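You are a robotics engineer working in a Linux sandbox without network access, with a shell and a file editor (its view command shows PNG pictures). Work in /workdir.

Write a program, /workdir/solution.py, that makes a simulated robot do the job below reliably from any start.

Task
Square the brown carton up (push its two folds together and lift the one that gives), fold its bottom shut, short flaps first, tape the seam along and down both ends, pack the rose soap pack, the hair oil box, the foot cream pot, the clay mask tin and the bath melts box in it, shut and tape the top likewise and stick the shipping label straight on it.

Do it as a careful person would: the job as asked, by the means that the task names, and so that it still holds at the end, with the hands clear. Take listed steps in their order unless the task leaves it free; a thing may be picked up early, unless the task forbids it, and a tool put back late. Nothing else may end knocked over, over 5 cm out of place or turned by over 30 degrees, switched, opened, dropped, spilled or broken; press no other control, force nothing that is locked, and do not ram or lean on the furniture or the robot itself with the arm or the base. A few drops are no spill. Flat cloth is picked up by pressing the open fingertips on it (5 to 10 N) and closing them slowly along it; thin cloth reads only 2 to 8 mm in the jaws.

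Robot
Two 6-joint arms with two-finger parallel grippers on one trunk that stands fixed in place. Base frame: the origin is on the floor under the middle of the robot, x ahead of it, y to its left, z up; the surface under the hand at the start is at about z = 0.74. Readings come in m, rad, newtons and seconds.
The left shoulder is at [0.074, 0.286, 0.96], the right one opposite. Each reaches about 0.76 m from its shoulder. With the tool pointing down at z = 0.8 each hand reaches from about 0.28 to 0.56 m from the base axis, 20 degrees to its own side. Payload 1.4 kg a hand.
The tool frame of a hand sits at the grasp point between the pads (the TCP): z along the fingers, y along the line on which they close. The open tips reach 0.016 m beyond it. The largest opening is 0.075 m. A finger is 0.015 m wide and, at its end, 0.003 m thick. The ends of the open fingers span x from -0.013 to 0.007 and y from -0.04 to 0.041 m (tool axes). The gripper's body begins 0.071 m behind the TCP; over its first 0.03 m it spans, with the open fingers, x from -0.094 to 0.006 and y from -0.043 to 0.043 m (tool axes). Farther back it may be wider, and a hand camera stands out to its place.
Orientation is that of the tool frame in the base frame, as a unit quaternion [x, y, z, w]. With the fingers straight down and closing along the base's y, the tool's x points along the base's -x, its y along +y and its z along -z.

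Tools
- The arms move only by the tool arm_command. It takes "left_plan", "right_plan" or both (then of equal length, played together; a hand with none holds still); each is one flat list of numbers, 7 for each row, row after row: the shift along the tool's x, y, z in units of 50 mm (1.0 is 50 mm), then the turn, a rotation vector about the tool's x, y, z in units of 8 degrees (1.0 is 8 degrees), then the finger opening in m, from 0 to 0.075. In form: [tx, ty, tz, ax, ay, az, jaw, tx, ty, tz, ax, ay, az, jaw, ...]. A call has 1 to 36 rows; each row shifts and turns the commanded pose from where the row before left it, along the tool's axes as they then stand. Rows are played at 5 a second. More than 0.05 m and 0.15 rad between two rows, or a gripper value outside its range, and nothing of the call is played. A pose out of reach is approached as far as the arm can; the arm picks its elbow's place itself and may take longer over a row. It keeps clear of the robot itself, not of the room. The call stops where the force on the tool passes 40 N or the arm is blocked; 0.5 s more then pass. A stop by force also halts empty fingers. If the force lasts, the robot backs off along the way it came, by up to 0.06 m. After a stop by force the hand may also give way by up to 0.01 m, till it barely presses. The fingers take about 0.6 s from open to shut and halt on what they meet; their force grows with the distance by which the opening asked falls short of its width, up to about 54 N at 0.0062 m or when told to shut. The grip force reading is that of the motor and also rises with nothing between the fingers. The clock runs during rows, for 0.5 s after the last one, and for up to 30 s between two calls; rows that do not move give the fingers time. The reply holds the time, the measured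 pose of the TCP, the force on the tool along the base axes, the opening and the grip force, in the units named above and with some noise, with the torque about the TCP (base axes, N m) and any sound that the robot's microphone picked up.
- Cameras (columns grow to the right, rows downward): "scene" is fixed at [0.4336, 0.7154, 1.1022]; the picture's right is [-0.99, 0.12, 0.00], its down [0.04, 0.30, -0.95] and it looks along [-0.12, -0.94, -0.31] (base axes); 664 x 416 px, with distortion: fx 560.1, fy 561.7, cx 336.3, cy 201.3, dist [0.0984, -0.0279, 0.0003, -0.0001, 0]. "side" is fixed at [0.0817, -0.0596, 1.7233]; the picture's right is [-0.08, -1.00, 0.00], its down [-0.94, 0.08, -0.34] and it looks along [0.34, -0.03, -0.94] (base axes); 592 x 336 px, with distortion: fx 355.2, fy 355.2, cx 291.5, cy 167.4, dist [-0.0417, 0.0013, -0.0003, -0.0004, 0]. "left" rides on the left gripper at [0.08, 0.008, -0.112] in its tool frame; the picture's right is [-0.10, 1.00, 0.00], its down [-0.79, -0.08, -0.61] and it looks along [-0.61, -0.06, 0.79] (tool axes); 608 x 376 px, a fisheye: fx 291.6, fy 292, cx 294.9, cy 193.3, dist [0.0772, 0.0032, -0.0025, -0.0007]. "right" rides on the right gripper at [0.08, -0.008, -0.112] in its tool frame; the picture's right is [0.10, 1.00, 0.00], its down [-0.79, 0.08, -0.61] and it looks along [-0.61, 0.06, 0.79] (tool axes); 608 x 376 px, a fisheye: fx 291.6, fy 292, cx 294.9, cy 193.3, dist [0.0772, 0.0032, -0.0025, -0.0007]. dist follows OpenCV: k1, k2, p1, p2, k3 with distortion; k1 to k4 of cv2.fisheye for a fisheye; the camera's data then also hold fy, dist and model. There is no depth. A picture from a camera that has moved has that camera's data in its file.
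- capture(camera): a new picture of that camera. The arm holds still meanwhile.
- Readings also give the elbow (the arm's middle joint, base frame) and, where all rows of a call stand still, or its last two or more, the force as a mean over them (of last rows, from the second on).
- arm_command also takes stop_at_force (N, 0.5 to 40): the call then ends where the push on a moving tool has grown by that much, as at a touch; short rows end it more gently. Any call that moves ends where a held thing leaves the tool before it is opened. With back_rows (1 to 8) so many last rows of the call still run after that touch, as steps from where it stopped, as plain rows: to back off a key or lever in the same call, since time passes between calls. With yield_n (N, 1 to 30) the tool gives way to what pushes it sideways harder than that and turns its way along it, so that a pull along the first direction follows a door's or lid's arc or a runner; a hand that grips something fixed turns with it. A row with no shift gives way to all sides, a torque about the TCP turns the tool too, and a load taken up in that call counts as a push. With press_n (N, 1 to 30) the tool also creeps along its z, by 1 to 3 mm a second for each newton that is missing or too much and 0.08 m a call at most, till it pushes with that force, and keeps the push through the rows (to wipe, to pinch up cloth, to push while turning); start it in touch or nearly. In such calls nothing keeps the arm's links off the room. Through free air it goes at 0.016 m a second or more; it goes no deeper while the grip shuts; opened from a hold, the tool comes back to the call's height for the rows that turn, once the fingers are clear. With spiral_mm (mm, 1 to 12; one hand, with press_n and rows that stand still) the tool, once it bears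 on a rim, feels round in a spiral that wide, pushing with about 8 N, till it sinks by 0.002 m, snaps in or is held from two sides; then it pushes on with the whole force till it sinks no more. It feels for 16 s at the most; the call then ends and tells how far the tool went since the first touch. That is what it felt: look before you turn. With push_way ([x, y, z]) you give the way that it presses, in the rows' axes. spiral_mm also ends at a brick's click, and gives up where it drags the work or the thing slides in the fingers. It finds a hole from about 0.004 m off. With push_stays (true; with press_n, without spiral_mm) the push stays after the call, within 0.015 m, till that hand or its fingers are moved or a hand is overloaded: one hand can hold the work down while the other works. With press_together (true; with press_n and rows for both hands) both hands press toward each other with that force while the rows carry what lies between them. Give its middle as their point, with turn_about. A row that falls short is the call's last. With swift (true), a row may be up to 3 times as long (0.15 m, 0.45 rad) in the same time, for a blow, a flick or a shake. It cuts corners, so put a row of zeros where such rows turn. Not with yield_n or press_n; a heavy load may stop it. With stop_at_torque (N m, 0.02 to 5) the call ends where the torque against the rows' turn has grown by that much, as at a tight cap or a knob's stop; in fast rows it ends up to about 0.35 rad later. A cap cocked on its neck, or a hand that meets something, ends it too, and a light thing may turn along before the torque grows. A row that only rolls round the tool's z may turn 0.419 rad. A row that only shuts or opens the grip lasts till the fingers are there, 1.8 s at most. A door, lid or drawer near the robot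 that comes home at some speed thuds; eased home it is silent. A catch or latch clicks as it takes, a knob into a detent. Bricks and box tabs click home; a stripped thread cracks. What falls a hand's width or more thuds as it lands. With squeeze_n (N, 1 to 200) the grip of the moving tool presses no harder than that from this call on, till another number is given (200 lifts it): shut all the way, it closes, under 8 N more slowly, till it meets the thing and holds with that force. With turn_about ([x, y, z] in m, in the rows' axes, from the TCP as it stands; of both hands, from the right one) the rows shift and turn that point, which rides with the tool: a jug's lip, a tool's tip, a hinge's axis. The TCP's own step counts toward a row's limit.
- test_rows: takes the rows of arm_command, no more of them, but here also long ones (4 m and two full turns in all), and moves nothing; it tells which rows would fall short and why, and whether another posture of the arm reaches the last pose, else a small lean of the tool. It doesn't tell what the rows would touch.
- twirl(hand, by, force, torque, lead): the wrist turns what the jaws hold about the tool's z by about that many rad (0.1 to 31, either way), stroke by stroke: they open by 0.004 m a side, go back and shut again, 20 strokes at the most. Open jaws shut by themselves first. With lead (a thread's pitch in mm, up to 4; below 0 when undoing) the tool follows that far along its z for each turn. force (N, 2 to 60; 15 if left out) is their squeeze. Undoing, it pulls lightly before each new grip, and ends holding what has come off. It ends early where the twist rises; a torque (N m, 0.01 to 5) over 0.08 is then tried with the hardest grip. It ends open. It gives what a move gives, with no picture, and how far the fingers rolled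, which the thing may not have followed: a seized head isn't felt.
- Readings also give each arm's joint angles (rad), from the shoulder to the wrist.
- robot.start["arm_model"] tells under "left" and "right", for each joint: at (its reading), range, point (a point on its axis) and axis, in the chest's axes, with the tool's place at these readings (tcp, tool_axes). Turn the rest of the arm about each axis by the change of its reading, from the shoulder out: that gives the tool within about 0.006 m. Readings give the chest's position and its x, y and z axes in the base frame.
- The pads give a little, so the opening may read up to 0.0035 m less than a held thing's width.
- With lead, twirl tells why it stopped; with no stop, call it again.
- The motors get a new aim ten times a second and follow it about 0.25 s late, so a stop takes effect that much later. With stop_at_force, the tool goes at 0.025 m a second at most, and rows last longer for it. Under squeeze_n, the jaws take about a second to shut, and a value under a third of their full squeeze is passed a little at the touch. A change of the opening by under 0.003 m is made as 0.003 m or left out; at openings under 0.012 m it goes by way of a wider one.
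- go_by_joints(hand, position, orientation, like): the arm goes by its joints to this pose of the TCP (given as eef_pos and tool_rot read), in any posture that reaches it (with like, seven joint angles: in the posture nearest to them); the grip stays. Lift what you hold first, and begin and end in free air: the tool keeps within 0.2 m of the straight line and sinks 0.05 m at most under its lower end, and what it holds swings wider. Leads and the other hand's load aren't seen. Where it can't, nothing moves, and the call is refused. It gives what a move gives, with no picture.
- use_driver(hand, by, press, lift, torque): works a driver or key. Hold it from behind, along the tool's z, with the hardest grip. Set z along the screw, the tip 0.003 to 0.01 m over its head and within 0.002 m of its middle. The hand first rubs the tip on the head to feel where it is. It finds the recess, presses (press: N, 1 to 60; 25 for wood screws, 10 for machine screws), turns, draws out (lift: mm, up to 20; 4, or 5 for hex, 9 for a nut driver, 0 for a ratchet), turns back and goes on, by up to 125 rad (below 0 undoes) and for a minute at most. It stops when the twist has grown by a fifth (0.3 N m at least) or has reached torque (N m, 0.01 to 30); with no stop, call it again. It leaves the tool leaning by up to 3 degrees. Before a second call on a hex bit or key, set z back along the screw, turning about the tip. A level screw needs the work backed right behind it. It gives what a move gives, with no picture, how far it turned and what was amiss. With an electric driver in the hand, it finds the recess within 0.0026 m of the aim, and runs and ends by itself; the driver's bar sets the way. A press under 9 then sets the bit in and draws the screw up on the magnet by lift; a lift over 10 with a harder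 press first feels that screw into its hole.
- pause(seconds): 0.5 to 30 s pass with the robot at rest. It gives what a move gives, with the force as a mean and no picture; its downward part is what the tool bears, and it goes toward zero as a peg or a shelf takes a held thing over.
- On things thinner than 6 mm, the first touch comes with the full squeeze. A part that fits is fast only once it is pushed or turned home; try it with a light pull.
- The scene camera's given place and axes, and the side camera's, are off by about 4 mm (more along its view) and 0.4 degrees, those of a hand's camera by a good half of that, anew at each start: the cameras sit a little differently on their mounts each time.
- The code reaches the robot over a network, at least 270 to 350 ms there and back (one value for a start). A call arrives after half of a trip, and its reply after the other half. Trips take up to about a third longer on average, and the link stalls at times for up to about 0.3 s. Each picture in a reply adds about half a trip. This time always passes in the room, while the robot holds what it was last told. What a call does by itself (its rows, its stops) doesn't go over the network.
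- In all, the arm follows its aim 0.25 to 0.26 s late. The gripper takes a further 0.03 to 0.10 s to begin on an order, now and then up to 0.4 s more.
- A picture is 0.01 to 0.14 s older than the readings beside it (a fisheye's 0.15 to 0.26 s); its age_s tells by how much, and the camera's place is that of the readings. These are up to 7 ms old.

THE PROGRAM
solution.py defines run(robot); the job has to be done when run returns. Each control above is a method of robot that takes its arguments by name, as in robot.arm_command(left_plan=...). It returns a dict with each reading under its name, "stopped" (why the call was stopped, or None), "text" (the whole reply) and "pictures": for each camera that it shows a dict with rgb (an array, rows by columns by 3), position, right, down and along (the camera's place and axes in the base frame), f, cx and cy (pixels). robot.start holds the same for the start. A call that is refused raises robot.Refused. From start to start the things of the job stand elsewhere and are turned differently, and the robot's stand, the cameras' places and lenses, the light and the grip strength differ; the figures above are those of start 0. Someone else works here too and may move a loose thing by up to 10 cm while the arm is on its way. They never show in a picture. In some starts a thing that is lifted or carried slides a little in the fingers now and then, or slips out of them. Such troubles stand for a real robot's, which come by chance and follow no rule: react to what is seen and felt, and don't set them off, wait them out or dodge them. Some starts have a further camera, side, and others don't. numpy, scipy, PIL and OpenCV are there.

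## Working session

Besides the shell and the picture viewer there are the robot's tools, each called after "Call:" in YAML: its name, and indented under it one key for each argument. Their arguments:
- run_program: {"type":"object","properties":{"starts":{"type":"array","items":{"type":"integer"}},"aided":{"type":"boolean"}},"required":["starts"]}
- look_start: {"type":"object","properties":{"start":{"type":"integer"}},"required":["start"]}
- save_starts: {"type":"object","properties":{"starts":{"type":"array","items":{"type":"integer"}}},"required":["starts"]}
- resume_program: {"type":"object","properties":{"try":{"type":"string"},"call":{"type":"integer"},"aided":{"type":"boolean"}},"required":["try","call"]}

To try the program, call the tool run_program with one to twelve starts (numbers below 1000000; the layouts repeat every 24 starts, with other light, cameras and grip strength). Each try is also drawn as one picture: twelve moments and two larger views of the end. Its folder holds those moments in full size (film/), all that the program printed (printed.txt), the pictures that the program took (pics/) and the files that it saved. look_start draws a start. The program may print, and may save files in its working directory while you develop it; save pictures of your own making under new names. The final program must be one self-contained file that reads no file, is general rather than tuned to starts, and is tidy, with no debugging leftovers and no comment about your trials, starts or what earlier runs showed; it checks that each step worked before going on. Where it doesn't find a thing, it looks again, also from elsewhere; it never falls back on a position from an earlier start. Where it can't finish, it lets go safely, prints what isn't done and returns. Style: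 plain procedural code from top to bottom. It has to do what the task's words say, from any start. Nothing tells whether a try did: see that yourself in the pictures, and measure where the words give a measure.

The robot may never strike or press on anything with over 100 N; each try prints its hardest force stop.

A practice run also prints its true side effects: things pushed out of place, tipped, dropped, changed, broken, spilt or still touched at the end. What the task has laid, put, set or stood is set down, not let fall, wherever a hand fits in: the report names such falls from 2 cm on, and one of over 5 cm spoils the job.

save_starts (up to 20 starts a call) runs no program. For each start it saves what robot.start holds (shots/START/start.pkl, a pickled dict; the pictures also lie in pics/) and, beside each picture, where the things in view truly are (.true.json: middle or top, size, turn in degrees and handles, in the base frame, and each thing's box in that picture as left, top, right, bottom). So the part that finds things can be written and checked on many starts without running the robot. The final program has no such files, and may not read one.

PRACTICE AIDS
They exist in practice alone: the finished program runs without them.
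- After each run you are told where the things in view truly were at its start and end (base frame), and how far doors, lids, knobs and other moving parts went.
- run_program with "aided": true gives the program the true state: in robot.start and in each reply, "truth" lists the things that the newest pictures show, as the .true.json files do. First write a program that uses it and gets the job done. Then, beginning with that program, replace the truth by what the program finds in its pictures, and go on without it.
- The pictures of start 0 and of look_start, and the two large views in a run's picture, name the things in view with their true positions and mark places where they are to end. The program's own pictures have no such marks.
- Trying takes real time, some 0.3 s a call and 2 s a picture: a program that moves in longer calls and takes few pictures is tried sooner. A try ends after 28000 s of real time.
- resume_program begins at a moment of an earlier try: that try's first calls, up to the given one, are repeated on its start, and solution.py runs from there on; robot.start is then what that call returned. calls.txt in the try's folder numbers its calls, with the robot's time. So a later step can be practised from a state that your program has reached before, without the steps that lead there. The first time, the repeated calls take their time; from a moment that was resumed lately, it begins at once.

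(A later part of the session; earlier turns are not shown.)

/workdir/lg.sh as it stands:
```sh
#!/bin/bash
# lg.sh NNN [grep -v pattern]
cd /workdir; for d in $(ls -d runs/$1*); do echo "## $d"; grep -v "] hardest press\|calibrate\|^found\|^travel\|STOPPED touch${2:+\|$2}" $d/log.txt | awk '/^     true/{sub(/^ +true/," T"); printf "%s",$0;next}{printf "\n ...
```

```bash
cd /workdir; cat src/p3_motion.py src/p2_world.py
```

```text
# -------------------------------------------------------------------- motion

def joints(hand):
    reading = S["reading"]
    T = frame(reading[hand + "_eef_pos"],
              Rotation.from_quat(reading[hand + "_tool_rot"]).as_matrix())
    return solve_arm(hand, T)[0]


def pose(hand):
    return true_chain(hand, joints(hand))[0]


def width(hand):
    return S["reading"][hand + "_width"]


def force(hand):
    return np.array(S["reading"][hand + "_force"])


def rebase(hand):
    """Take the place where the arm stands as the place where it is told to be."""
    S["sent"][hand] = chain(hand, joints(hand))[0]
    S["aim"][hand] = pose(hand)
    S["trim"][hand] = np.zeros(6)


def note(reply):
    S["reading"] = reply
    S["heard"] += [line for line in reply["text"].splitlines() if line.startswith("heard")]


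def after_stop(moving):
    """A stop makes both arms give up their aims. One that was at rest takes its own up again."""
    for hand in HANDS:
        S["sent"][hand] = chain(hand, joints(hand))[0]
    for hand in HANDS:
        if hand not in moving and apart(S["aim"][hand], pose(hand))[0] > 0.005:
            move(**{hand: S["aim"][hand]})


def false_alarm(why, hands):
    """A flap that slides in the fingers is not lost, and a stretched arm misreads its force."""
    if "left the tool" in why:
        return S["load"] is None
    return "its limit" in why and any(solve_arm(hand, pose(hand))[1] < 0.025 for hand in hands)


def play(paths, **options):
    """Run through joint readings, row by row. Tells whether all rows were played."""
    done, total, alarms = 0, len(next(iter(paths.values()))), 0
    while done < total:
        rows = {}
        for hand, path in paths.items():
            q = np.array(path[done:done + 35])
            q += S["trim"][hand] + giving(hand, q, *S["weight"][hand])
            poses = list(chain(hand, np.clip(q, LOWEST + 0.005, HIGHEST - 0.005))[0])
            rows[hand + "_plan"] = []
            for T in poses:
                step = inverse(S["sent"][hand]) @ T
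                shift = step[:3, 3] / 0.05
                spin = Rotation.from_matrix(step[:3, :3]).as_rotvec(degrees=True) / 8
                shift, spin = (v / max(1, np.linalg.norm(v) / 0.995) for v in (shift, spin))
                rows[hand + "_plan"] += [*shift.tolist(), *spin.tolist(), S["jaw"][hand]]
                S["sent"][hand] = S["sent"][hand] @ nudge(np.r_[shift * 0.05, spin * 8])
        note(S["robot"].arm_command(**rows, **options))
        why = S["reading"]["stopped"] or ""
        if not why and "out of reach" not in S["reading"]["text"]:
            done += len(poses)
        elif false_alarm(why, paths) and alarms < 3:
            alarms += 1
            done += max(1, min(len(poses) - 1, int(re.search(r"row (\d+)", why + " row 1")[1]) - 1))
            after_stop(paths)
        else:
            for hand in paths:
                rebase(hand)
            if why:
                after_stop(paths)
            if "left the tool" in why:
                raise Slipped("a thing has slipped from the fingers")
            return False
    return True


def move(left=None, right=None, step=0.025, **options):
    """Move one hand or both in straight lines through a pose or a list of poses."""
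    ways = {hand: np.reshape(way, (-1, 4, 4))
            for hand, way in zip(HANDS, (left, right)) if way is not None}
    dense = {hand: [] for hand in ways}
    for goals in zip(*ways.values()):
        sizes = np.array([apart(S["aim"][h], T) for h, T in zip(ways, goals)])
        rows = int((sizes / [step, min(6, step * 400)]).max()) + 1
        for hand, T in zip(ways, goals):
            dense[hand] += [blend(S["aim"][hand], T, (k + 1) / rows) for k in range(rows)]
            S["aim"][hand] = T
    paths = {}
    for hand, poses in dense.items():
        q, room = joints_for(hand, np.array(poses))
        #D check_path(hand, q, room)
        if room.min() < -0.25:
            for each in ways:
                rebase(each)
            raise Failed("a place is out of reach of the %s arm" % hand)
        paths[hand] = np.clip(q, LOWEST, HIGHEST)
    return play(paths, **options)


def settle(*hands, within=0.0015):
    """In free air, trim the joints' aims until the hands are where they should be."""
    for _ in range(2):
        paths = {}
        for hand in hands:
            distance, angle = apart(pose(hand), S["aim"][hand])
            if distance > within or angle > 1.2:
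                q = joints_for(hand, S["aim"][hand])[0]
                trim = S["trim"][hand] + 0.8 * (q - joints(hand))
                S["trim"][hand] = np.clip(trim, -0.04, 0.04)
                paths[hand] = [q, q]
        if paths:
            play(paths)


def go(hand, way, **options):
    """Move in straight lines to a free place and arrive there exactly."""
    done = move(**{hand: way}, **options)
    if done:
        settle(hand)
    return done


def slide(hand, by, **options):
    return move(**{hand: shifted(S["aim"][hand], by)}, **options)


def touch(hand, point, R, spot=(0, 0), push=None):
    """The pose that puts a spot of the fingers' end on a point, and makes it push."""
    T = tip_at(point, R, *spot)
    return T if push is None else loaded(hand, T, push, point)


def reaching(hand, point, R, spot=(0, 0), push=None):
    """As touch, but leaning about the line of the fingertips as far as the reach asks."""
    leans = np.arange(-40, 41)
    options = turn(R[:, 1], leans) @ R
    room = joints_for(hand, tip_at(point, options, *spot))[1]
    best = np.argmax(np.minimum(room, 0.1) - 0.001 * np.abs(leans))
    return touch(hand, point, options[best], spot, push)


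def feel(hand, way, push=7):
    """Go along a way until something is touched. Tells whether it was."""
    return not slide(hand, way, step=0.005, stop_at_force=push)


def grip(hand, opening, squeeze=200):
    S["jaw"][hand] = opening
    note(S["robot"].arm_command(**{hand + "_plan": [0.0] * 6 + [opening]}, squeeze_n=squeeze))
    if S["reading"]["stopped"]:
        rebase(hand)
        after_stop([hand])


def carry(hand, balls=None, newtons=0.0, middle=Z):
    """Note what a hand holds: its balls, its weight and its middle in the tool frame."""
    S["held"][hand], S["weight"][hand] = balls, (newtons * Z, middle)


def wait(seconds):
    note(S["robot"].pause(seconds=seconds))


def joint_line(hand, a, b):
    """Postures from a to b, close enough together to be rows."""
    steps = np.diff(chain(hand, np.linspace(a, b, 21))[0], axis=0)
    shift = np.linalg.norm(steps[:, :3, 3], axis=1).max()
    spin = np.linalg.norm(steps[:, :3, :3], axis=(1, 2)).max() / np.sqrt(2)
    rows = max(20 * shift / 0.035, 20 * spin / 0.135, np.abs(b - a).max() / 0.13)
    return np.linspace(a, b, int(rows) + 2)[1:]


def plan(hand, start, goal, opening, skip):
    """Corner postures of a free way, found by growing a tree from each end."""
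    ends = np.array([start, goal])
    tight = clearance(hand, ends, opening, skip) - 0.003

    def free(a, b):
        q = joint_line(hand, a, b)
        needed = (tight + 0.04 * cdist(q, ends)).min(1)
        return (clearance(hand, q, opening, skip) > np.minimum(needed, 0.025)).all()

    def way_back(tree, k):
        return [] if k is None else [tree[k][0]] + way_back(tree, tree[k][1])

    def nearest(tree, q):
        return int(cdist([q], [node for node, _ in tree]).argmin())

    random = np.random.default_rng(0)
    trees = [[(start, None)], [(goal, None)]]
    way = [start, goal] if free(start, goal) else None
    for k in range(1500):
        if way:
            break
        mine, theirs = trees[k % 2], trees[1 - k % 2]
        middle = start + (goal - start) * random.random() - [0, 0.15, 0.1, 0, 0, 0]
        sample = np.clip(random.normal(middle, 0.3 + k / 1500), LOWEST + 0.05, HIGHEST - 0.05)
        sample[2] = max(sample[2], 0.4)
        i = nearest(mine, sample)
        towards = sample - mine[i][0]
        q = mine[i][0] + towards * min(1, random.uniform(0.1, 0.8) / np.linalg.norm(towards))
        if free(mine[i][0], q):
            mine.append((q, i))
            j = nearest(theirs, q)
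            if free(q, theirs[j][0]):
                way = way_back(mine, len(mine) - 1)[::-1] + way_back(theirs, j)
                way = way[::-1] if k % 2 else way
    if not way:
        raise Failed("no free way for the %s arm" % hand)
    corners = [0]
    while corners[-1] < len(way) - 1:
        i = corners[-1]
        corners.append(next(j for j in range(len(way) - 1, i, -1)
                            if j == i + 1 or free(way[i], way[j])))
    return [way[i] for i in corners]


def travel(hand, goal, opening=None, skip=(), exact=True):
    """Go round everything to a pose in free air."""
    end, room = joints_for(hand, goal)
    if room < -0.1:
        raise Failed("a place is out of reach of the %s arm" % hand)
    widest = max(width(hand), S["jaw"][hand], opening or 0)
    if opening is not None:
        S["jaw"][hand] = opening
    for _ in range(3):
        start = joints_for(hand, S["aim"][hand])[0]
        corners = plan(hand, start, np.clip(end, LOWEST, HIGHEST), widest, skip)
        path = [q for a, b in zip(corners, corners[1:]) for q in (*joint_line(hand, a, b), b)]
        S["aim"][hand] = goal
        #D log("travel", hand, len(corners), "corners", len(path), "rows")
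        if play({hand: path}):
            if exact:
                settle(hand)
            return
        slide(hand, 0.02 * Z)
    raise Failed("the %s arm is held up on its way" % hand)


def park(hand):
    """Take a hand out of the way and out of the pictures."""
    T = frame([0.24, 0.42 * SIDE[hand], 1.03], pointing([0.3, 0.1 * SIDE[hand], -1], -X))
    if apart(S["aim"][hand], T)[0] > 0.02:
        travel(hand, T, exact=False)


def begin(robot):
    S.clear()
    S.update(robot=robot, reading=robot.start, heard=[], things={}, places={},
             sent={}, aim={}, trim={}, mount={}, fixed={}, white={}, load=None, shape=None,
             fault=dict.fromkeys(robot.start["pictures"], np.zeros(6)),
             jaw=dict.fromkeys(HANDS, OPEN), held=dict.fromkeys(HANDS),
             weight=dict.fromkeys(HANDS, (0 * Z, Z)))
    S["fault"].update(left=USUAL_FAULT, right=USUAL_FAULT)
    for hand in HANDS:
        rebase(hand)
        S["mount"][hand] = inverse(pose(hand)) @ given_frame(robot.start["pictures"][hand])


# -------------------------------------------------------- shapes and clearance
# The robot and what it holds are balls (x, y, z, radius), and the things of the
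# room are blocks (frame, half sizes, whether round).

HALF_LENGTH, HALF_WIDTH, HALF_HEIGHT = 0.105, 0.075, 0.048
FLAP, BOARD = 0.075, 0.0035
WALLS = ("near", "right", "far", "left")
ROBOT_FRAME = [(frame([0, 0, 0.78]), np.array([0.15, 0.45, 0.10]), False)]


def block(x, y, z, T=np.eye(4), is_round=False):
    """The block that spans three ranges in a frame."""
    spans = np.array([x, y, z], float)
    return T @ frame(spans.mean(1)), np.abs(spans[:, 1] - spans[:, 0]) / 2, is_round


def moved(T, blocks):
    return [(T @ F, half, is_round) for F, half, is_round in blocks]


def carton_blocks(shear=90, upper=(0, 0, 0, 0), lower=(0, 0, 0, 0)):
    """Walls and flaps about the carton's middle: x along it, z through the tube."""
    slant = np.array([cos(shear), sin(shear), 0])
    a, b = HALF_LENGTH * X, HALF_WIDTH * slant
    blocks = []
    for k, (middle, along) in enumerate(((-b, X), (a, slant), (b, -X), (-a, -slant))):
        inward = np.cross(Z, along)
        wall = frame(middle - BOARD / 2 * inward, np.c_[along, inward, Z])
        half = (HALF_LENGTH, HALF_WIDTH)[k % 2]
        hinge = HALF_HEIGHT - 0.004 * (k % 2)
        thick = (-BOARD / 2, BOARD / 2)
        blocks.append(block((-half, half), thick, (-hinge, hinge), wall))
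        half -= 0.003 * (k % 2)
        for up, angles in ((1, upper), (-1, lower)):
            fold = wall @ frame(up * hinge * Z, turn(X, -up * angles[k]))
            blocks.append(block((-half, half), thick, (0, up * FLAP), fold))
    return blocks


def rod(a, b, radius, end_radius=None):
    end_radius = end_radius or radius
    n = int(np.linalg.norm(np.subtract(b, a)) / min(radius, end_radius)) + 2
    return np.c_[np.linspace(a, b, n), np.linspace(radius, end_radius, n)]


def hand_balls(opening):
    """Fingers, gripper body and camera in the tool frame."""
    finger = np.vstack([rod((0, 0, 0.011), (0, 0.012, -0.055), 0.007, 0.014),
                        rod((-0.002, 0, 0.011), (-0.042, 0.008, -0.04), 0.007, 0.014),
                        rod((-0.042, 0.01, -0.045), (-0.08, 0.014, -0.06), 0.014),
                        rod((-0.02, 0.012, -0.055), (-0.04, 0.012, -0.055), 0.015)])
    finger[:, 1] += opening / 2
    body = [rod((-0.074, y, -0.083), (-0.014, y, -0.083), 0.023)
            for y in (-0.025, 0, 0.025)]
    return np.vstack([finger, finger * [1, -1, 1, 1], *body,
                      rod((-0.044, 0, -0.11), (-0.044, 0, -0.18), 0.038),
                      rod((0, 0, -0.125), (0.07, 0, -0.122), 0.011),
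                      [[0.085, 0, -0.119, 0.022]]])


def put(T, balls):
    places = apply(T, balls[:, :3])
    return np.concatenate([places, np.broadcast_to(balls[:, 3:], places[..., :1].shape)], -1)


def arm_balls(hand, q, opening=None, with_load=True):
    """All balls of an arm at joint readings q (one posture or many)."""
    T, places = true_chain(hand, q)
    own = hand_balls(max(S["jaw"][hand], width(hand)) if opening is None else opening)
    if with_load and S["held"][hand] is not None:
        own = np.vstack([own, S["held"][hand]])
    t = np.linspace(0, 1, 7)[:, None]
    links = np.concatenate([places[..., [k], :] * (1 - t) + places[..., [k + 1], :] * t
                            for k in (1, 2, 3)], -2)
    links = np.concatenate([links, np.full(links[..., :1].shape, 0.047)], -1)
    motor = np.concatenate([places[..., 5:, :], np.full(places[..., 5:, :1].shape, 0.033)], -1)
    return np.concatenate([put(T, own), links, motor], -2)


def block_gap(balls, blocks):
    gap = np.full(balls.shape[:-2], 1.0)
    for T, half, is_round in blocks:
        local = np.abs((balls[..., :3] - T[:3, 3]) @ T[:3, :3])
        if is_round:
            local[..., 0], local[..., 1] = np.hypot(local[..., 0], local[..., 1]), 0
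        out = local - half
        away = np.linalg.norm(np.maximum(out, 0), axis=-1) + np.minimum(out.max(-1), 0)
        gap = np.minimum(gap, (away - balls[..., 3]).min(-1))
    return gap


def ball_gap(balls, others):
    each = balls.reshape(-1, 4)
    gaps = (cdist(each[:, :3], others[:, :3]) - others[:, 3]).min(1) - each[:, 3]
    return gaps.reshape(balls.shape[:-1]).min(-1)


def clearance(hand, q, opening=None, skip=()):
    """The gap between an arm and all that is not named in skip."""
    balls = arm_balls(hand, q, opening)
    blocks = [b for name, some in S["things"].items() if name not in skip for b in some]
    gap = block_gap(balls, blocks + ROBOT_FRAME)
    if "table" not in skip:
        gap = np.minimum(gap, (balls[..., 2] - balls[..., 3]).min(-1) - TABLE)
    if "arm" not in skip:
        gap = np.minimum(gap, ball_gap(balls, arm_balls(OTHER[hand], joints(OTHER[hand]))))
    return gap


def ease(hand, poses, opening=None, skip=()):
    """How comfortable each pose is, in metres of clearance or of reach."""
    q, room = joints_for(hand, np.asarray(poses))
    return np.minimum(room * 0.1, clearance(hand, q, opening, skip))


def choose(hand, poses_of, options, opening=None, skip=(), enough=0.015):
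    """The first option whose poses are all comfortable, or else the best one."""
    best, chosen = -np.inf, None
    for option in options:
        poses = np.array(poses_of(*option))
        if joints_for(hand, poses)[1].min() * 0.1 <= best:
            continue
        score = ease(hand, poses, opening, skip).min()
        if score > best + 0.001:
            best, chosen = score, tuple(option)
        if best >= enough:
            break
    #D log("choose", hand, poses_of.__name__, np.array(chosen), "ease %.3f" % best)
    return chosen, best
```

```bash
cd /workdir; grep -H "deep t" runs/*/log.txt -A1 | grep true | sed 's/runs\///; s/\/log.txt-/ /' | awk '{print $1, $(NF-1), $NF}' | tr '\n' ';' ; echo; for s in 6 20; do N=400 W=150 ./lg.sh 082_start$s | awk '/== 1 at/{p=1} p{print; if(/== 2/) exit}' | head -32; done; cat src/p1_base.py | sed -n 95,231p
```

```text
057_start6 sh 131;057_start6 sh 44;058_start6 sh 69;059_start6 sh 133;060_start6 bB=-16 rB=19;061_start6 lB=126 rB=126;075_start6 lT=2 rT=2;080_start6 lT=123 rT=120;082_start0 sh 18;082_start0 sh 18;082_start0 sh 18;082_start13 sh 18;082_start13 sh 18;082_start17 sh 8;082_start17 sh 7;082_start20 sh 135;082_start20 lB=126 rB=126;082_start22 sh 17;082_start22 sh 17;082_start22 sh 17;082_start3 sh 22;082_start4 sh 8;082_start4 sh 7;082_start4 sh 7;082_start6 sh 134;082_start6 lB=130 rB=112;
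== 1 at call 57 t=170 bring the goods within reach
choose left stop_poses [15. -0.02 34. ] ease 0.024
choose right lifter_poses [20. -0.01] ease 0.017
 seen [ 0.526 -0.153 -89.852] 0.79 err 1 2 yaw 0.1 sh 2
 13 N gap 4.3
 16 N gap 19.5
 seen [ 0.525 -0.149 -90.531 18.571] 0.76 err 0 0 yaw -0.5 sh 17
choose left stop_poses [15. -0.02 34. ] ease 0.019
choose right corner_poses [20. -0.005] ease 0.037
 seen [ 0.525 -0.148 -89.833 17.706] 0.78 err 0 1 yaw 0.2 sh 17
 shift 0.04
[96] 95 t=239 | l 508 -68 759 F -6 5 -2 w0.0 | r 524 -243 902 F 0 -1 9 w75.0 T [0.528, -0.183, 0.745] -88.0 tilt 2 sh 99
[98] 95 t=241 | l 507 -68 759 F -5 6 -2 w0.0 | r 523 -240 898 F 2 -2 16 w75.0 T [0.527, -0.183, 0.743] -88.0 tilt 1 sh 101
[102] deep t=248 | l 508 111 943 F -2 0 -1 w0.0 | r 515 -169 865 F 0 0 2 w74.7 T [0.524, -0.183, 0.742] -88.0 tilt 0 sh 134
 seen [ 0.53 -0.187 -88.513 91.733] 0.77 err 0 0 yaw -0.5 sh 92
== 2 at call 109 t=268 square the carton up
== 1 at call 69 t=223 bring the goods within reach
choose left stop_poses [15. -0.02 34. ] ease 0.032
choose right lifter_poses [35. 0.02] ease -0.013
 seen [ 0.463 -0.145 -70.092] 0.80 err -1 0 yaw -0.1 sh 2
 13 N gap 22.6
 seen [ 0.468 -0.139 -74.192 2.573] 0.83 err -2 0 yaw 0.8 sh 2
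choose left stop_poses [15. -0.02 34. ] ease 0.020
choose right lifter_poses [20. 0.02] ease -0.008
 seen [ 0.467 -0.139 -74.294] 0.75 err -3 0 yaw 0.7 sh 2
 UNREACHABLE right [-16. 73. 25. 76. 64. -26.] -0.02
 13 N gap 4.6
 16 N gap 14.9
 19 N gap 23.0
 UNREACHABLE right [-16. 73. 14. 88. 64. -26.] -0.16
 seen [ 0.462 -0.137 -69.977 18.745] 0.71 err -1 -2 yaw 0.0 sh 17
choose left stop_poses [15. -0.02 34. ] ease 0.029
choose right corner_poses [20. -0.005] ease 0.026
 seen [ 0.461 -0.135 -69.191 18.005] 0.76 err -2 0 yaw 0.8 sh 17
 shift 0
[136] 95 t=324 | l 399 -24 754 F -2 3 4 w0.0 | r 485 -211 906 F -1 -7 27 w74.9 T [0.462, -0.124, 0.743] -67.0 tilt 1 sh 82
[140] deep t=332 | l 355 98 944 F 1 -1 0 w0.0 | r 443 -126 873 F -2 -2 22 w74.5 T [0.466, -0.155, 0.742] -65.0 tilt 0 sh 135
 seen [ 0.479 -0.168 -67.056 92.461] 0.79 err 0 -1 yaw -0.1 sh 92
== 2 at call 147 t=352 square the carton up


def apart(A, B):
    """Distance and angle between two poses."""
    angle = Rotation.from_matrix(A[:3, :3].T @ B[:3, :3]).magnitude()
    return np.linalg.norm(A[:3, 3] - B[:3, 3]), np.degrees(angle)


def blend(A, B, t):
    v = Rotation.from_matrix(A[:3, :3].T @ B[:3, :3]).as_rotvec()
    R = A[:3, :3] @ Rotation.from_rotvec(v * t).as_matrix()
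    return frame(A[:3, 3] + (B[:3, 3] - A[:3, 3]) * t, R)


def pointing(z, x):
    """Tool axes with the fingers along z and the camera on the side of x."""
    z = unit(z)
    x = unit(x - z * np.dot(x, z))
    return np.c_[x, np.cross(z, x), z]


def tip_at(point, R, x=0.0, y=0.0):
    """The pose that puts the spot (x, y) of the fingers' end on a point."""
    return frame(point - R @ [x, y, 0.016], R)


def grid(*values):
    return np.array(list(itertools.product(*values)), float)


# ---------------------------------------------------------------- kinematics

LINKS = np.array([[0, 0, 0], [0.02, 0, 0], [0, 0, 0.264], [0.245, 0, 0.06],
                  [0.074, 0, 0], [0, 0, 0]])
LOWEST = np.array([-2.583, -1.536, 0.035, -1.536, 0.035, -2.059])
HIGHEST = np.array([3.019, 2.059, 3.054, 1.536, 3.107, 2.059])
STIFFNESS = np.array([250, 280, 200, 16, 14.5, 8])
FLANGE = frame([0.1663, 0, -0.044], turn(Y, 90))


def arm_base(hand):
    return np.array([0.06, 0.3 * SIDE[hand], 0.96])


def chain(hand, q):
    """Tool pose, joint places and joint axes of the ideal arm."""
    side = SIDE[hand]
    angles = np.degrees(q) - [0, 0, 90, 0, 90, 0]
    p = arm_base(hand) + np.zeros(angles.shape[:-1] + (3,))
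    R = turn(Z, 0 * angles[..., 0])
    places, axes = [], []
    for k, axis in enumerate((-side * Z, Y, Y, Y, side * Z, -side * X)):
        p = p + R @ LINKS[k]
        places.append(p)
        axes.append(R @ axis)
        R = R @ turn(axis, angles[..., k])
    return frame(p, R) @ FLANGE, np.stack(places, -2), np.stack(axes, -2)


def solve_arm(hand, T):
    """Joint angles of the ideal arm for a pose, and the stretch to spare."""
    side = SIDE[hand]
    x, z = T[..., :3, 0], T[..., :3, 2]
    wrist = (T @ inverse(FLANGE))[..., :3, 3] - arm_base(hand)
    out = unit(wrist * [1, 1, 0])
    pitch = np.arctan2(-z[..., 2], (z * out).sum(-1))
    pitch = np.where(pitch < -2, pitch + 2 * np.pi, pitch)
    swing = np.arcsin(np.clip((z * np.cross(Z, out)).sum(-1), -1, 1))
    down = -np.sin(pitch)[..., None] * out - np.cos(pitch)[..., None] * Z
    roll = np.arctan2((np.cross(down, x) * z).sum(-1), (down * x).sum(-1))
    r = (wrist * out).sum(-1) - 0.02 - 0.074 * np.cos(pitch)
    h = wrist[..., 2] + 0.074 * np.sin(pitch)
    upper, fore = 0.264, np.hypot(0.245, 0.06)
    bend = np.arccos(np.clip(
        (r * r + h * h - upper ** 2 - fore ** 2) / (2 * upper * fore), -1, 1))
    shoulder = np.arctan2(r, h) - np.arctan2(
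        fore * np.sin(bend), upper + fore * np.cos(bend))
    elbow = bend + np.arctan2(0.06, 0.245)
    q = np.stack([-side * np.arctan2(out[..., 1], out[..., 0]), shoulder, elbow,
                  pitch - shoulder - elbow + np.pi / 2, np.pi / 2 + side * swing,
                  -side * roll], -1)
    return q, upper + fore - np.hypot(r, h)


def joint_error(hand, q, fault):
    """How far the joints truly are from their readings: offset, sag and play."""
    T, places, axes = chain(hand, q)
    lumps = np.concatenate([(places[..., 1:4, :] + places[..., 2:5, :]) / 2,
                            places[..., 4:5, :],
                            apply(T, [[-0.03, 0, -0.09]])], -2)
    weights = 9.81 * np.triu(np.ones((5, 5))) * [1.4, 1.0, 0.45, 0.4, 0.7]
    lever = weights @ lumps - weights.sum(1)[:, None] * places[..., 1:, :]
    torque = (np.cross(Z, lever) * axes[..., 1:, :]).sum(-1)
    error = np.zeros(np.shape(q)) + fault[:6]
    error[..., 1:] += fault[18:23] * torque + fault[23:28] * np.tanh(torque / 0.05)
    return np.radians(error)


def footing(hand, fault):
    """How the arm truly stands. Its readings are about right low in front of it."""
    trusted = frame([0.46, 0.29 * SIDE[hand], 0.78], pointing(-Z, -X))
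    q = solve_arm(hand, trusted)[0]
    tool = chain(hand, q + joint_error(hand, q, fault))[0]
    return frame(trusted[:3, 3]) @ nudge(fault[6:12]) @ frame(-tool[:3, 3])


def true_chain(hand, q, fault=None):
    """Where the tool, the joints and the wrist's motor truly are at these readings."""
    fault = S["fault"][hand] if fault is None else fault
    T, places, axes = chain(hand, q + joint_error(hand, q, fault))
    places[..., 5, :] += 0.055 * SIDE[hand] * axes[..., 4, :]
    base = footing(hand, fault)
    return base @ T, apply(base, places)


def joints_for(hand, T):
    """The readings at which the tool truly has a pose, and the room left (rad)."""
    fault = S["fault"][hand]
    true, spare = solve_arm(hand, inverse(footing(hand, fault)) @ T)
    q = true - joint_error(hand, true, fault)
    low, high = np.minimum(q, true) - LOWEST, HIGHEST - np.maximum(q, true)
    return q, np.minimum(np.minimum(low, high).min(-1), 10 * spare - 0.05)


def giving(hand, q, force, point):
    """How far the soft joints give to a force on a point of the tool frame."""
    T, places, axes = chain(hand, q)
    return np.cross(axes, apply(T, point)[..., None, :] - places) @ force / STIFFNESS


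def loaded(hand, T, force, point):
    """The pose to ask of the soft joints so that at T a point pushes with a force."""
    q = joints_for(hand, T)[0]
    bent = q + giving(hand, q, force, apply(inverse(T), point))
    return T @ inverse(chain(hand, q)[0]) @ chain(hand, bent)[0]
```

```bash
cd /workdir; cat src/p9d_tape.py src/p9z_job.py
```

```text
# ----------------------------------------------------------------------- taping
# The gun's frame lies in its roller: x points away from the handle and y to the roll's side.

GUN_GRIP = frame([-0.193, 0.0315, -0.008], pointing([sin(20), 0, -cos(20)], X))
ROLLER = 0.012


def gun_balls():
    return np.vstack([rod((-0.175, 0.0315, 0), (-0.28, 0.0315, 0), 0.018),
                      rod((0, 0, -0.018), (0, 0, 0.018), 0.012),
                      *[np.vstack([rod((-0.02, 0.015, z), (-0.06, 0.03, z), 0.02),
                                   np.c_[ring(-0.103, 0.06, z, 0.035, 0.035), np.full(10, 0.02)]])
                        for z in (-0.01, 0.01)]])


def roller_at(s, z, slope, push=(0, 0)):
    """The right hand with the roller in the seam's plane and the handle rising to the left."""
    u, v = axes()
    R = np.c_[cos(slope) * u - sin(slope) * Z, cos(slope) * Z + sin(slope) * u, -v]
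    point = at(s, 0, hinge_height() + 0.002 + z)
    return loaded("right", frame(point, R) @ S["gun grip"], push[0] * u + push[1] * Z, point)


def roller_place():
    """Where the roller is: s, t and its height over the lid."""
    lid = flat(*S["places"]["carton"][:3], TABLE + hinge_height() + 0.002)
    return (inverse(lid) @ pose("right") @ inverse(S["gun grip"]))[:3, 3]


def handle_grip(place, over, rise=0.0):
    """The right hand on the lying gun's handle, for work with its camera over the roll."""
    T = flat(*place, GUN_HEIGHT + rise) @ GUN_GRIP
    if over:
        return T
    return reaching("right", apply(T, 0.016 * Z), T[:3, :3] @ turn(Z, 180))


def swung(place, angle, pull=0.0):
    """The gun's place when it is turned about its roll and pulled toward the robot."""
    T = turned(flat(*place), apply(flat(*place), [-0.103, 0.06, 0]), Z, angle)
    return np.r_[T[:2, 3] - [pull, 0], place[2] + angle]


def grip_gun(over):
    for _ in range(3):
        before = S["places"]["gun"]
        approach(lambda: {"right": handle_grip(S["places"]["gun"], over, 0.09)}, 0.06, "gun")
        if np.linalg.norm((S["places"]["gun"] - before)[:2]) > 0.025:
            S["gun's own place"] = S["gun's own place"] + S["places"]["gun"] - before
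        go("right", handle_grip(S["places"]["gun"], over))
        grip("right", 0.0)
        if 0.017 < width("right") < 0.026:
            return
        let_gun_go()
    raise Failed("the tape gun cannot be gripped")


def let_gun_go():
    S["load"] = None
    carry("right")
    grip("right", 0.06)
    slide("right", -0.055 * S["aim"]["right"][:3, 2])


def shift_gun(goal):
    """Slide the gun over the table to another place."""
    grip_gun(False)
    go("right", flat(*goal, 0.001) @ inverse(flat(*S["places"]["gun"])) @ S["aim"]["right"], step=0.012)
    remember("gun", goal)
    let_gun_go()


def ready_gun():
    """Turn the gun so that the wrist can take it the right way round."""
    def taking(*how):
        return [handle_grip(swung(S["places"]["gun"], *how), True, rise) for rise in (0, 0.12)]

    look_at("right", apply(flat(*S["places"]["gun"], TABLE), [-0.13, 0.04, 0]))
    see_thing("gun", "right")
    S.setdefault("gun's own place", S["places"]["gun"])
    options = sorted(grid(range(0, 61, 5), [0, 0.03, 0.06]), key=lambda how: how @ [1, 300])
    how, _ = choose("right", taking, options, 0.06, ("gun", "table", "arm"), 0.012)
    if any(how):
        shift_gun(swung(S["places"]["gun"], *np.add(how, [3, 0])))


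def carry_gun(hold):
    S["gun grip"], S["load"] = hold, ("gun", "right", hold)
    carry("right", put(inverse(hold), gun_balls()), 3.9, apply(inverse(hold), [-0.12, 0.05, 0]))


def see_gun_in_hand():
    """Find how the gun sits in the fingers. Tells whether it is still there."""
    def shape(*slip):
        middle = frame(GUN_GRIP[:3, 3])
        T = pose("right") @ inverse(GUN_GRIP) @ middle @ nudge(np.array(slip)) @ inverse(middle)
        return moved(T @ frame(-GUN_HEIGHT * Z), gun_blocks(0, 0, 0))

    S["held"]["right"] = None
    pics = snaps(*HANDS)
    slip, share = max((fit(pics, shape, [0, 0, 0, 0, droop, 0], [0.008, 0.001, 0.005, 1.5, 6, 1.5],
                           all_but(), (12, 8, 5, 3, 2.5))[:2] for droop in (0, 8, -8)),
                      key=lambda each: each[1])
    carry_gun(inverse(shape(*slip)[2][0]) @ pose("right"))
    #D log("   in hand", slip, "%.2f" % share)
    return share > 0.25 and width("right") > 0.015


def take_gun():
    grip_gun(True)
    del S["things"]["gun"]
    carry_gun(GUN_GRIP)
    slide("right", 0.1 * Z)
    travel("right", roller_at(0.17, 0.02, 90))
    if not see_gun_in_hand():
        raise Failed("the tape gun does not sit right in the hand")


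def put_gun_down(place):
    T = flat(*place, GUN_HEIGHT) @ S["gun grip"]
    travel("right", shifted(T, 0.09 * Z))
    go("right", shifted(T, 0.012 * Z))
    move(right=T, step=0.004)
    carry("right", S["held"]["right"])
    move(right=shifted(T, -0.001 * Z), step=0.004)
    #D show("laid")
    remember("gun", place)
    let_gun_go()


def roll(way, drift):
    """Lead the roller through (s, z, slope, push to the right, push up), making up for its drift."""
    for s, z, slope, *push in way:
        for _ in range(3):
            T = flat(0, 0, S["places"]["carton"][2])
            done = move(right=shifted(roller_at(s, z, slope, push), apply(T, drift)), step=0.008)
            miss = ([s, 0, z] - roller_place()) * [push[0] == 0, 1, push[1] == 0]
            drift[:] = np.clip(drift + 0.6 * done * miss.clip(-0.01, 0.01), -0.015, 0.015)
            #D (abs(miss).max() > 0.008 or not done) and log("   [%d] roll" % D["n"], int(s * 1000), int(z * 1000), "at", *np.round(1000 * roller_place()).astype(int), "drift", *np.round(1000 * drift).astype(int), "F", *np.round(force("right") @ T[:3, :3]).astype(int), "rips", rips())
            if any(push) or np.abs(miss).max() < 0.005:
                break


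def rips():
    """How often the tape has been heard to come off the roll."""
    return "".join(S["heard"]).count("rip")


def lid_holder(s, along, across, twist, rise=0.0, push=None):
    """The shut left fingers on the far long flap, leaning away from the seam."""
    u, v = axes()
    z = along * u - across * v - Z
    return touch("left", at(s, 0.056, hinge_height() + 0.002 + rise),
                 turn(z, twist) @ pointing(z, -Z), (0.007, 0), push)


def choose_holder():
    """The gun's slope at the left end, and the way to hold the lid that leaves it most room."""
    options = grid([-0.05, -0.085], [0.8, 1.3], [0.6, 1.0, 1.4], [0, -40, -80])
    q, room = joints_for("left", np.array([lid_holder(*how) for how in options]))
    left, found = arm_balls("left", q, 0.0), []
    for slope in (33, 24, 15):
        poses = np.array([roller_at(s, z, slope) for s, z in ((-0.09, 0.012), (-0.125, 0.012), (-0.125, -0.06))])
        right, spare = joints_for("right", poses)
        arm, laden = (arm_balls("right", right, with_load=load).reshape(-1, 4) for load in (False, True))
        score = np.min([0.2 * room, ball_gap(left, laden), ball_gap(left, arm) - 0.02], 0)
        score = np.minimum(score, min(0.2 * spare.min(), block_gap(arm, ROBOT_FRAME) + 0.015, 0.025))
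        found.append((score.max(), slope, options[score.argmax()]))
    #D log("holder", [(round(float(a), 3), b) for a, b, c in found])
    return max(found, key=lambda each: each[0] + 0.0003 * each[1])[1:]


def lay_tape():
    end = HALF_LENGTH + BOARD
    side = end + ROLLER
    drift = np.zeros(3)
    go("right", [roller_at(side + 0.03, -0.02, 97), roller_at(side + 0.015, -0.075, 97)])
    roll([(side + 0.005, -0.075, 97, 0, 0)], drift)
    for z, push in ((-0.075, 4), (-0.07, 7), (-0.05, 7), (-0.03, 7), (-0.015, 7), (-0.004, 6)):
        move(left=astride_seam(0, 22, 0.6 * push))
        roll([(side, z, 97, -push, 0)], drift)
    move(left=astride_seam(0, 20, 1))
    roll([(side - 0.002, -0.002, 97, -1, 0), (side - 0.004, 0.008, 95, -1, 0), (end, 0.012, 91, 0, 0),
          (end - 0.012, ROLLER, 87, 0, -3), (0.07, ROLLER, 82, 0, -7), (0.02, ROLLER, 78, 0, -7)], drift)
    #D show("half"); gun_truth()
    slope, how = choose_holder()
    move(left=[astride_seam(0.01), astride_seam(0.04, s=-0.095)])
    park("left")
    roll([(s, ROLLER, np.interp(s, [-0.09, 0.02], [slope, 78]), 0, -7)
          for s in np.linspace(0.005, -0.09, 8)], drift)
    see_carton()
    travel("left", lid_holder(*how, 0.03), 0.0)
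    move(left=lid_holder(*how, 0, -22 * Z), step=0.01)
    #D show("held")
    roll([(-0.102, ROLLER, slope, 0, -4), (-side - 0.005, 0.014, slope, 0, 0),
          (-side - 0.005, -0.002, slope, 0, 0)], drift)
    for z, push in ((-0.004, 4), (-0.008, 7), (-0.025, 8), (-0.042, 8), (-0.06, 8)):
        move(left=lid_holder(*how, 0, -22 * Z - 0.6 * push * axes()[0]))
        roll([(-side, z, slope, push, 0)], drift)
    #D show("down"); gun_truth()
    move(right=[roller_at(-side - 0.02, -0.06, slope), roller_at(-side - 0.07, -0.05, slope)], step=0.01)
    move(left=lid_holder(*how, 0.04))
    park("left")
    see_carton()


def tape_seam():
    hold_seam()
    ready_gun()
    #D mark("ready")
    take_gun()
    before = rips()
    lay_tape()
    put_gun_down(S["places"]["gun"])
    see_flaps(("right",), near=(35, 91), far=(35, 91))
    #D log("   rips", rips() - before); inspect_ends()
    if rips() < before + 8 or min(flap_angles()[[NEAR, FAR]]) < 78:
        raise Failed("the tape does not hold the seam")


def put_gun_back():
    see_thing("gun", "right")
    for _ in range(2):
        if np.linalg.norm((S["places"]["gun"] - S["gun's own place"]) * [1, 1, 0.002]) > 0.02:
            shift_gun(S["gun's own place"])
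            see_thing("gun", "right")


# ---------------------------------------------------------------------- the job

def clear_hands(slipped=False):
    """Put back what is held, let go of everything and draw both hands back."""
    if S["load"]:
        name, hand, hold = S["load"]
        if slipped:
            T = pose(hand) @ inverse(hold)
            remember(name, np.r_[T[:2, 3], heading(T)])
        elif name == "gun":
            put_gun_down(S["places"][name])
        else:
            lay_good(name, hand, hold, S["places"][name])
    S["load"] = None
    for hand in HANDS:
        carry(hand)
        if hand not in free_hands():
            grip(hand, min(OPEN, width(hand) + 0.01))
            with contextlib.suppress(Failed):
                slide(hand, -0.06 * S["aim"][hand][:3, 2])
    for hand in HANDS:
        park(hand)


def look_carton_over():
    """See what form the carton has now."""
    if S["shape"] is standing:
        see_flaps((), **dict.fromkeys(WALLS, (-45, 91)))
    elif S["shape"] is lying:
        see_carton(scan=[(3, range(2, 112, 5))])


def attempt(step, *what):
    """Do a step, and after a mishap clear the hands, look and do it again."""
    for tries_left in (2, 1, 0):
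        try:
            return step(*what)
        except (Failed, S["robot"].Refused) as trouble:
            print("Trouble: %s." % trouble)
            #D log("TROUBLE [%d]" % D["n"], trouble); tru()
            clear_hands(isinstance(trouble, Slipped))
            if not tries_left:
                raise
            look_carton_over()


JOB = [("find the things", survey),
       ("bring the goods within reach", gather_goods),
       ("square the carton up", square_up),
       ("fold the short bottom flaps", fold_first_short_flaps),
       ("fold the long bottom flaps", fold_long_flaps),
       ("tape the bottom", tape_seam),
       ("turn the carton over", tip_over),
       ("open its top", open_for_packing),
       *[("pack the " + name, pack_good, name) for name in GOODS],
       ("fold the short top flaps", fold_spread_flaps),
       ("fold the long top flaps", fold_long_flaps),
       ("tape the top", tape_seam),
       ("stick the label on", stick_label),
       ("put the tape gun back", put_gun_back),
       ("draw the hands back", clear_hands)]


def run(robot):
    #D robot = Proxy(robot)
    begin(robot)
    for k, (_, step, *what) in enumerate(JOB):
        try:
            attempt(step, *what)
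            #D mark("%d" % k, JOB[k][0])
        except (Failed, robot.Refused):
            print("Not done: %s." % ", ".join(words for words, *_ in JOB[k:]))
            return
    print("The carton is packed, sealed and labelled.")
```

```bash
cd /workdir; for s in 6 20; do N=600 W=170 ./lg.sh 082_start$s | awk '/== 4 at/{p=1} p{print; if(/TROUBLE/) {n++; if (n==1) exit}}' | head -60; done
```

```text
== 4 at call 215 t=438 fold the long bottom flaps
[220] astride t=454 | l 392 -92 918 F 0 0 18 w49.9 | r 429 -207 1029 F -2 -1 -1 w0.0 T [0.384, -0.209, 0.864] -55.0 tilt 90 sh 89
 seen [ 0.448 -0.165 -54.995 89.349 89.994 86.681 91.133 91.543] 0.60 err 1 1 yaw 0.0 sh 89
choose right viewing [ 0. 0. 35.] ease 0.037
 seen gun [ 0.706 -0.551 10.29 ] 0.68 err 147 -25 yaw 0.3
choose right taking [20. 0.03] ease 0.015
 seen gun [ 0.705 -0.552 10.356] 0.76 err 146 -26 yaw 0.4
== ready5 at call 242 t=477 
 seen gun [ 0.682 -0.506 33.526] 0.71 err 145 34 yaw -0.5
 in hand [ 0.001 -0. 0.003 0.547 -0.231 0.252] 0.68
 [278] roll 96 12 at 111 -2 9 drift -6 -5 -5 F 5 2 0 rips 1
 [279] roll 70 12 at 106 -2 10 drift -12 -4 -5 F 7 3 1 rips 2
[280] half t=534 | l 390 -96 917 F 1 1 18 w49.9 | r 458 -159 1123 F 3 0 5 w21.8 T [0.385, -0.205, 0.864] -56.0 tilt 90 sh 88 T stz 15 7 14
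holder [(0.015, 33), (0.018, 24), (0.022, 15)]
 [284] roll 5 12 at -11 7 14 drift -3 -12 -5 F 2 2 5 rips 4
 [285] roll -8 12 at -20 4 15 drift 3 -15 -5 F 0 3 4 rips 4
 [289] roll -62 12 at -57 -8 13 drift 2 -7 -5 F 2 1 7 rips 6
 [290] roll -76 12 at -70 -10 12 drift -1 -1 -5 F 3 -2 6 rips 7
 [291] roll -90 12 at -88 -8 11 drift -3 4 -5 F 3 -2 6 rips 8
 seen [ 0.444 -0.164 -55.504 89.236 86.376 86.656 90.794 91.543] 0.79 err 1 0 yaw 0.5 sh 88
[296] held t=567 | l 438 -46 916 F 2 6 25 w0.0 | r 299 58 1004 F -1 -2 5 w21.9
 [298] roll -125 14 at -132 5 6 drift 4 -2 0 F 3 -2 -5 rips 9
[311] down t=585 | l 436 -48 916 F 3 -1 24 w0.0 | r 287 83 934 F -4 4 -1 w21.8 T [0.379, -0.211, 0.864] -55.0 tilt 90 sh 88 bT=4 T stz -113 -1 -59
 seen [ 0.447 -0.167 -55.374 89.093 79.64 86.656 87.385 91.523] 0.83 err 1 0 yaw -0.4 sh 88
 [318] heard: snap
[325] laid t=614 | l 245 419 1030 F 0 1 0 w0.0 | r 504 -585 761 F -4 2 5 w21.8
 seen [ 0.447 -0.167 -54.944 88.732 40.106 86.816 82.089 91.523] 0.79 err 0 0 yaw 0.1 sh 88
 rips 12
choose right view [0.06 0.03 0.2 ] ease 0.023
TROUBLE [336] the tape does not hold the seam T [0.383, -0.21, 0.864] -55.0 tilt 90 sh 88
== 4 at call 254 t=531 fold the long bottom flaps
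[258] astride t=545 | l 360 -98 920 F 0 1 16 w50.0 | r 384 -216 1027 F -2 -1 -1 w0.0 T [0.343, -0.214, 0.864] -56.0 tilt 90 sh 87
 seen [ 0.408 -0.176 -55.635 87.743 89.834 91.325 90.9 86.464] 0.60 err -1 -2 yaw 0.4 sh 87
choose right viewing [ 0. 0. 35.] ease 0.033
 seen gun [ 0.629 -0.533 4.7 ] 0.62 err 141 -39 yaw -3.3
choose right taking [25. 0.] ease 0.014
 seen gun [ 0.632 -0.526 7.951] 0.74 err 144 -32 yaw -0.0
== ready5 at call 280 t=570 
 seen gun [ 0.64 -0.478 33.811] 0.71 err 143 34 yaw -1.2
 [285] STOPPED stopped in row 4 (right hand): the force on the tool passed its limit at 61 N (the readings are from
 seen gun [ 0.641 -0.473 34.805] 0.69 err 144 39 yaw -0.2
 [294] STOPPED stopped in row 4 (right hand): the force on the tool passed its limit at 57 N (the readings are from
 seen gun [ 0.64 -0.474 34.697] 0.70 err 143 38 yaw -0.3
 [303] STOPPED stopped in row 4 (right hand): the force on the tool passed its limit at 66 N (the readings are from
TROUBLE [307] the tape gun cannot be gripped T [0.343, -0.214, 0.864] -56.0 tilt 90 sh 87
```

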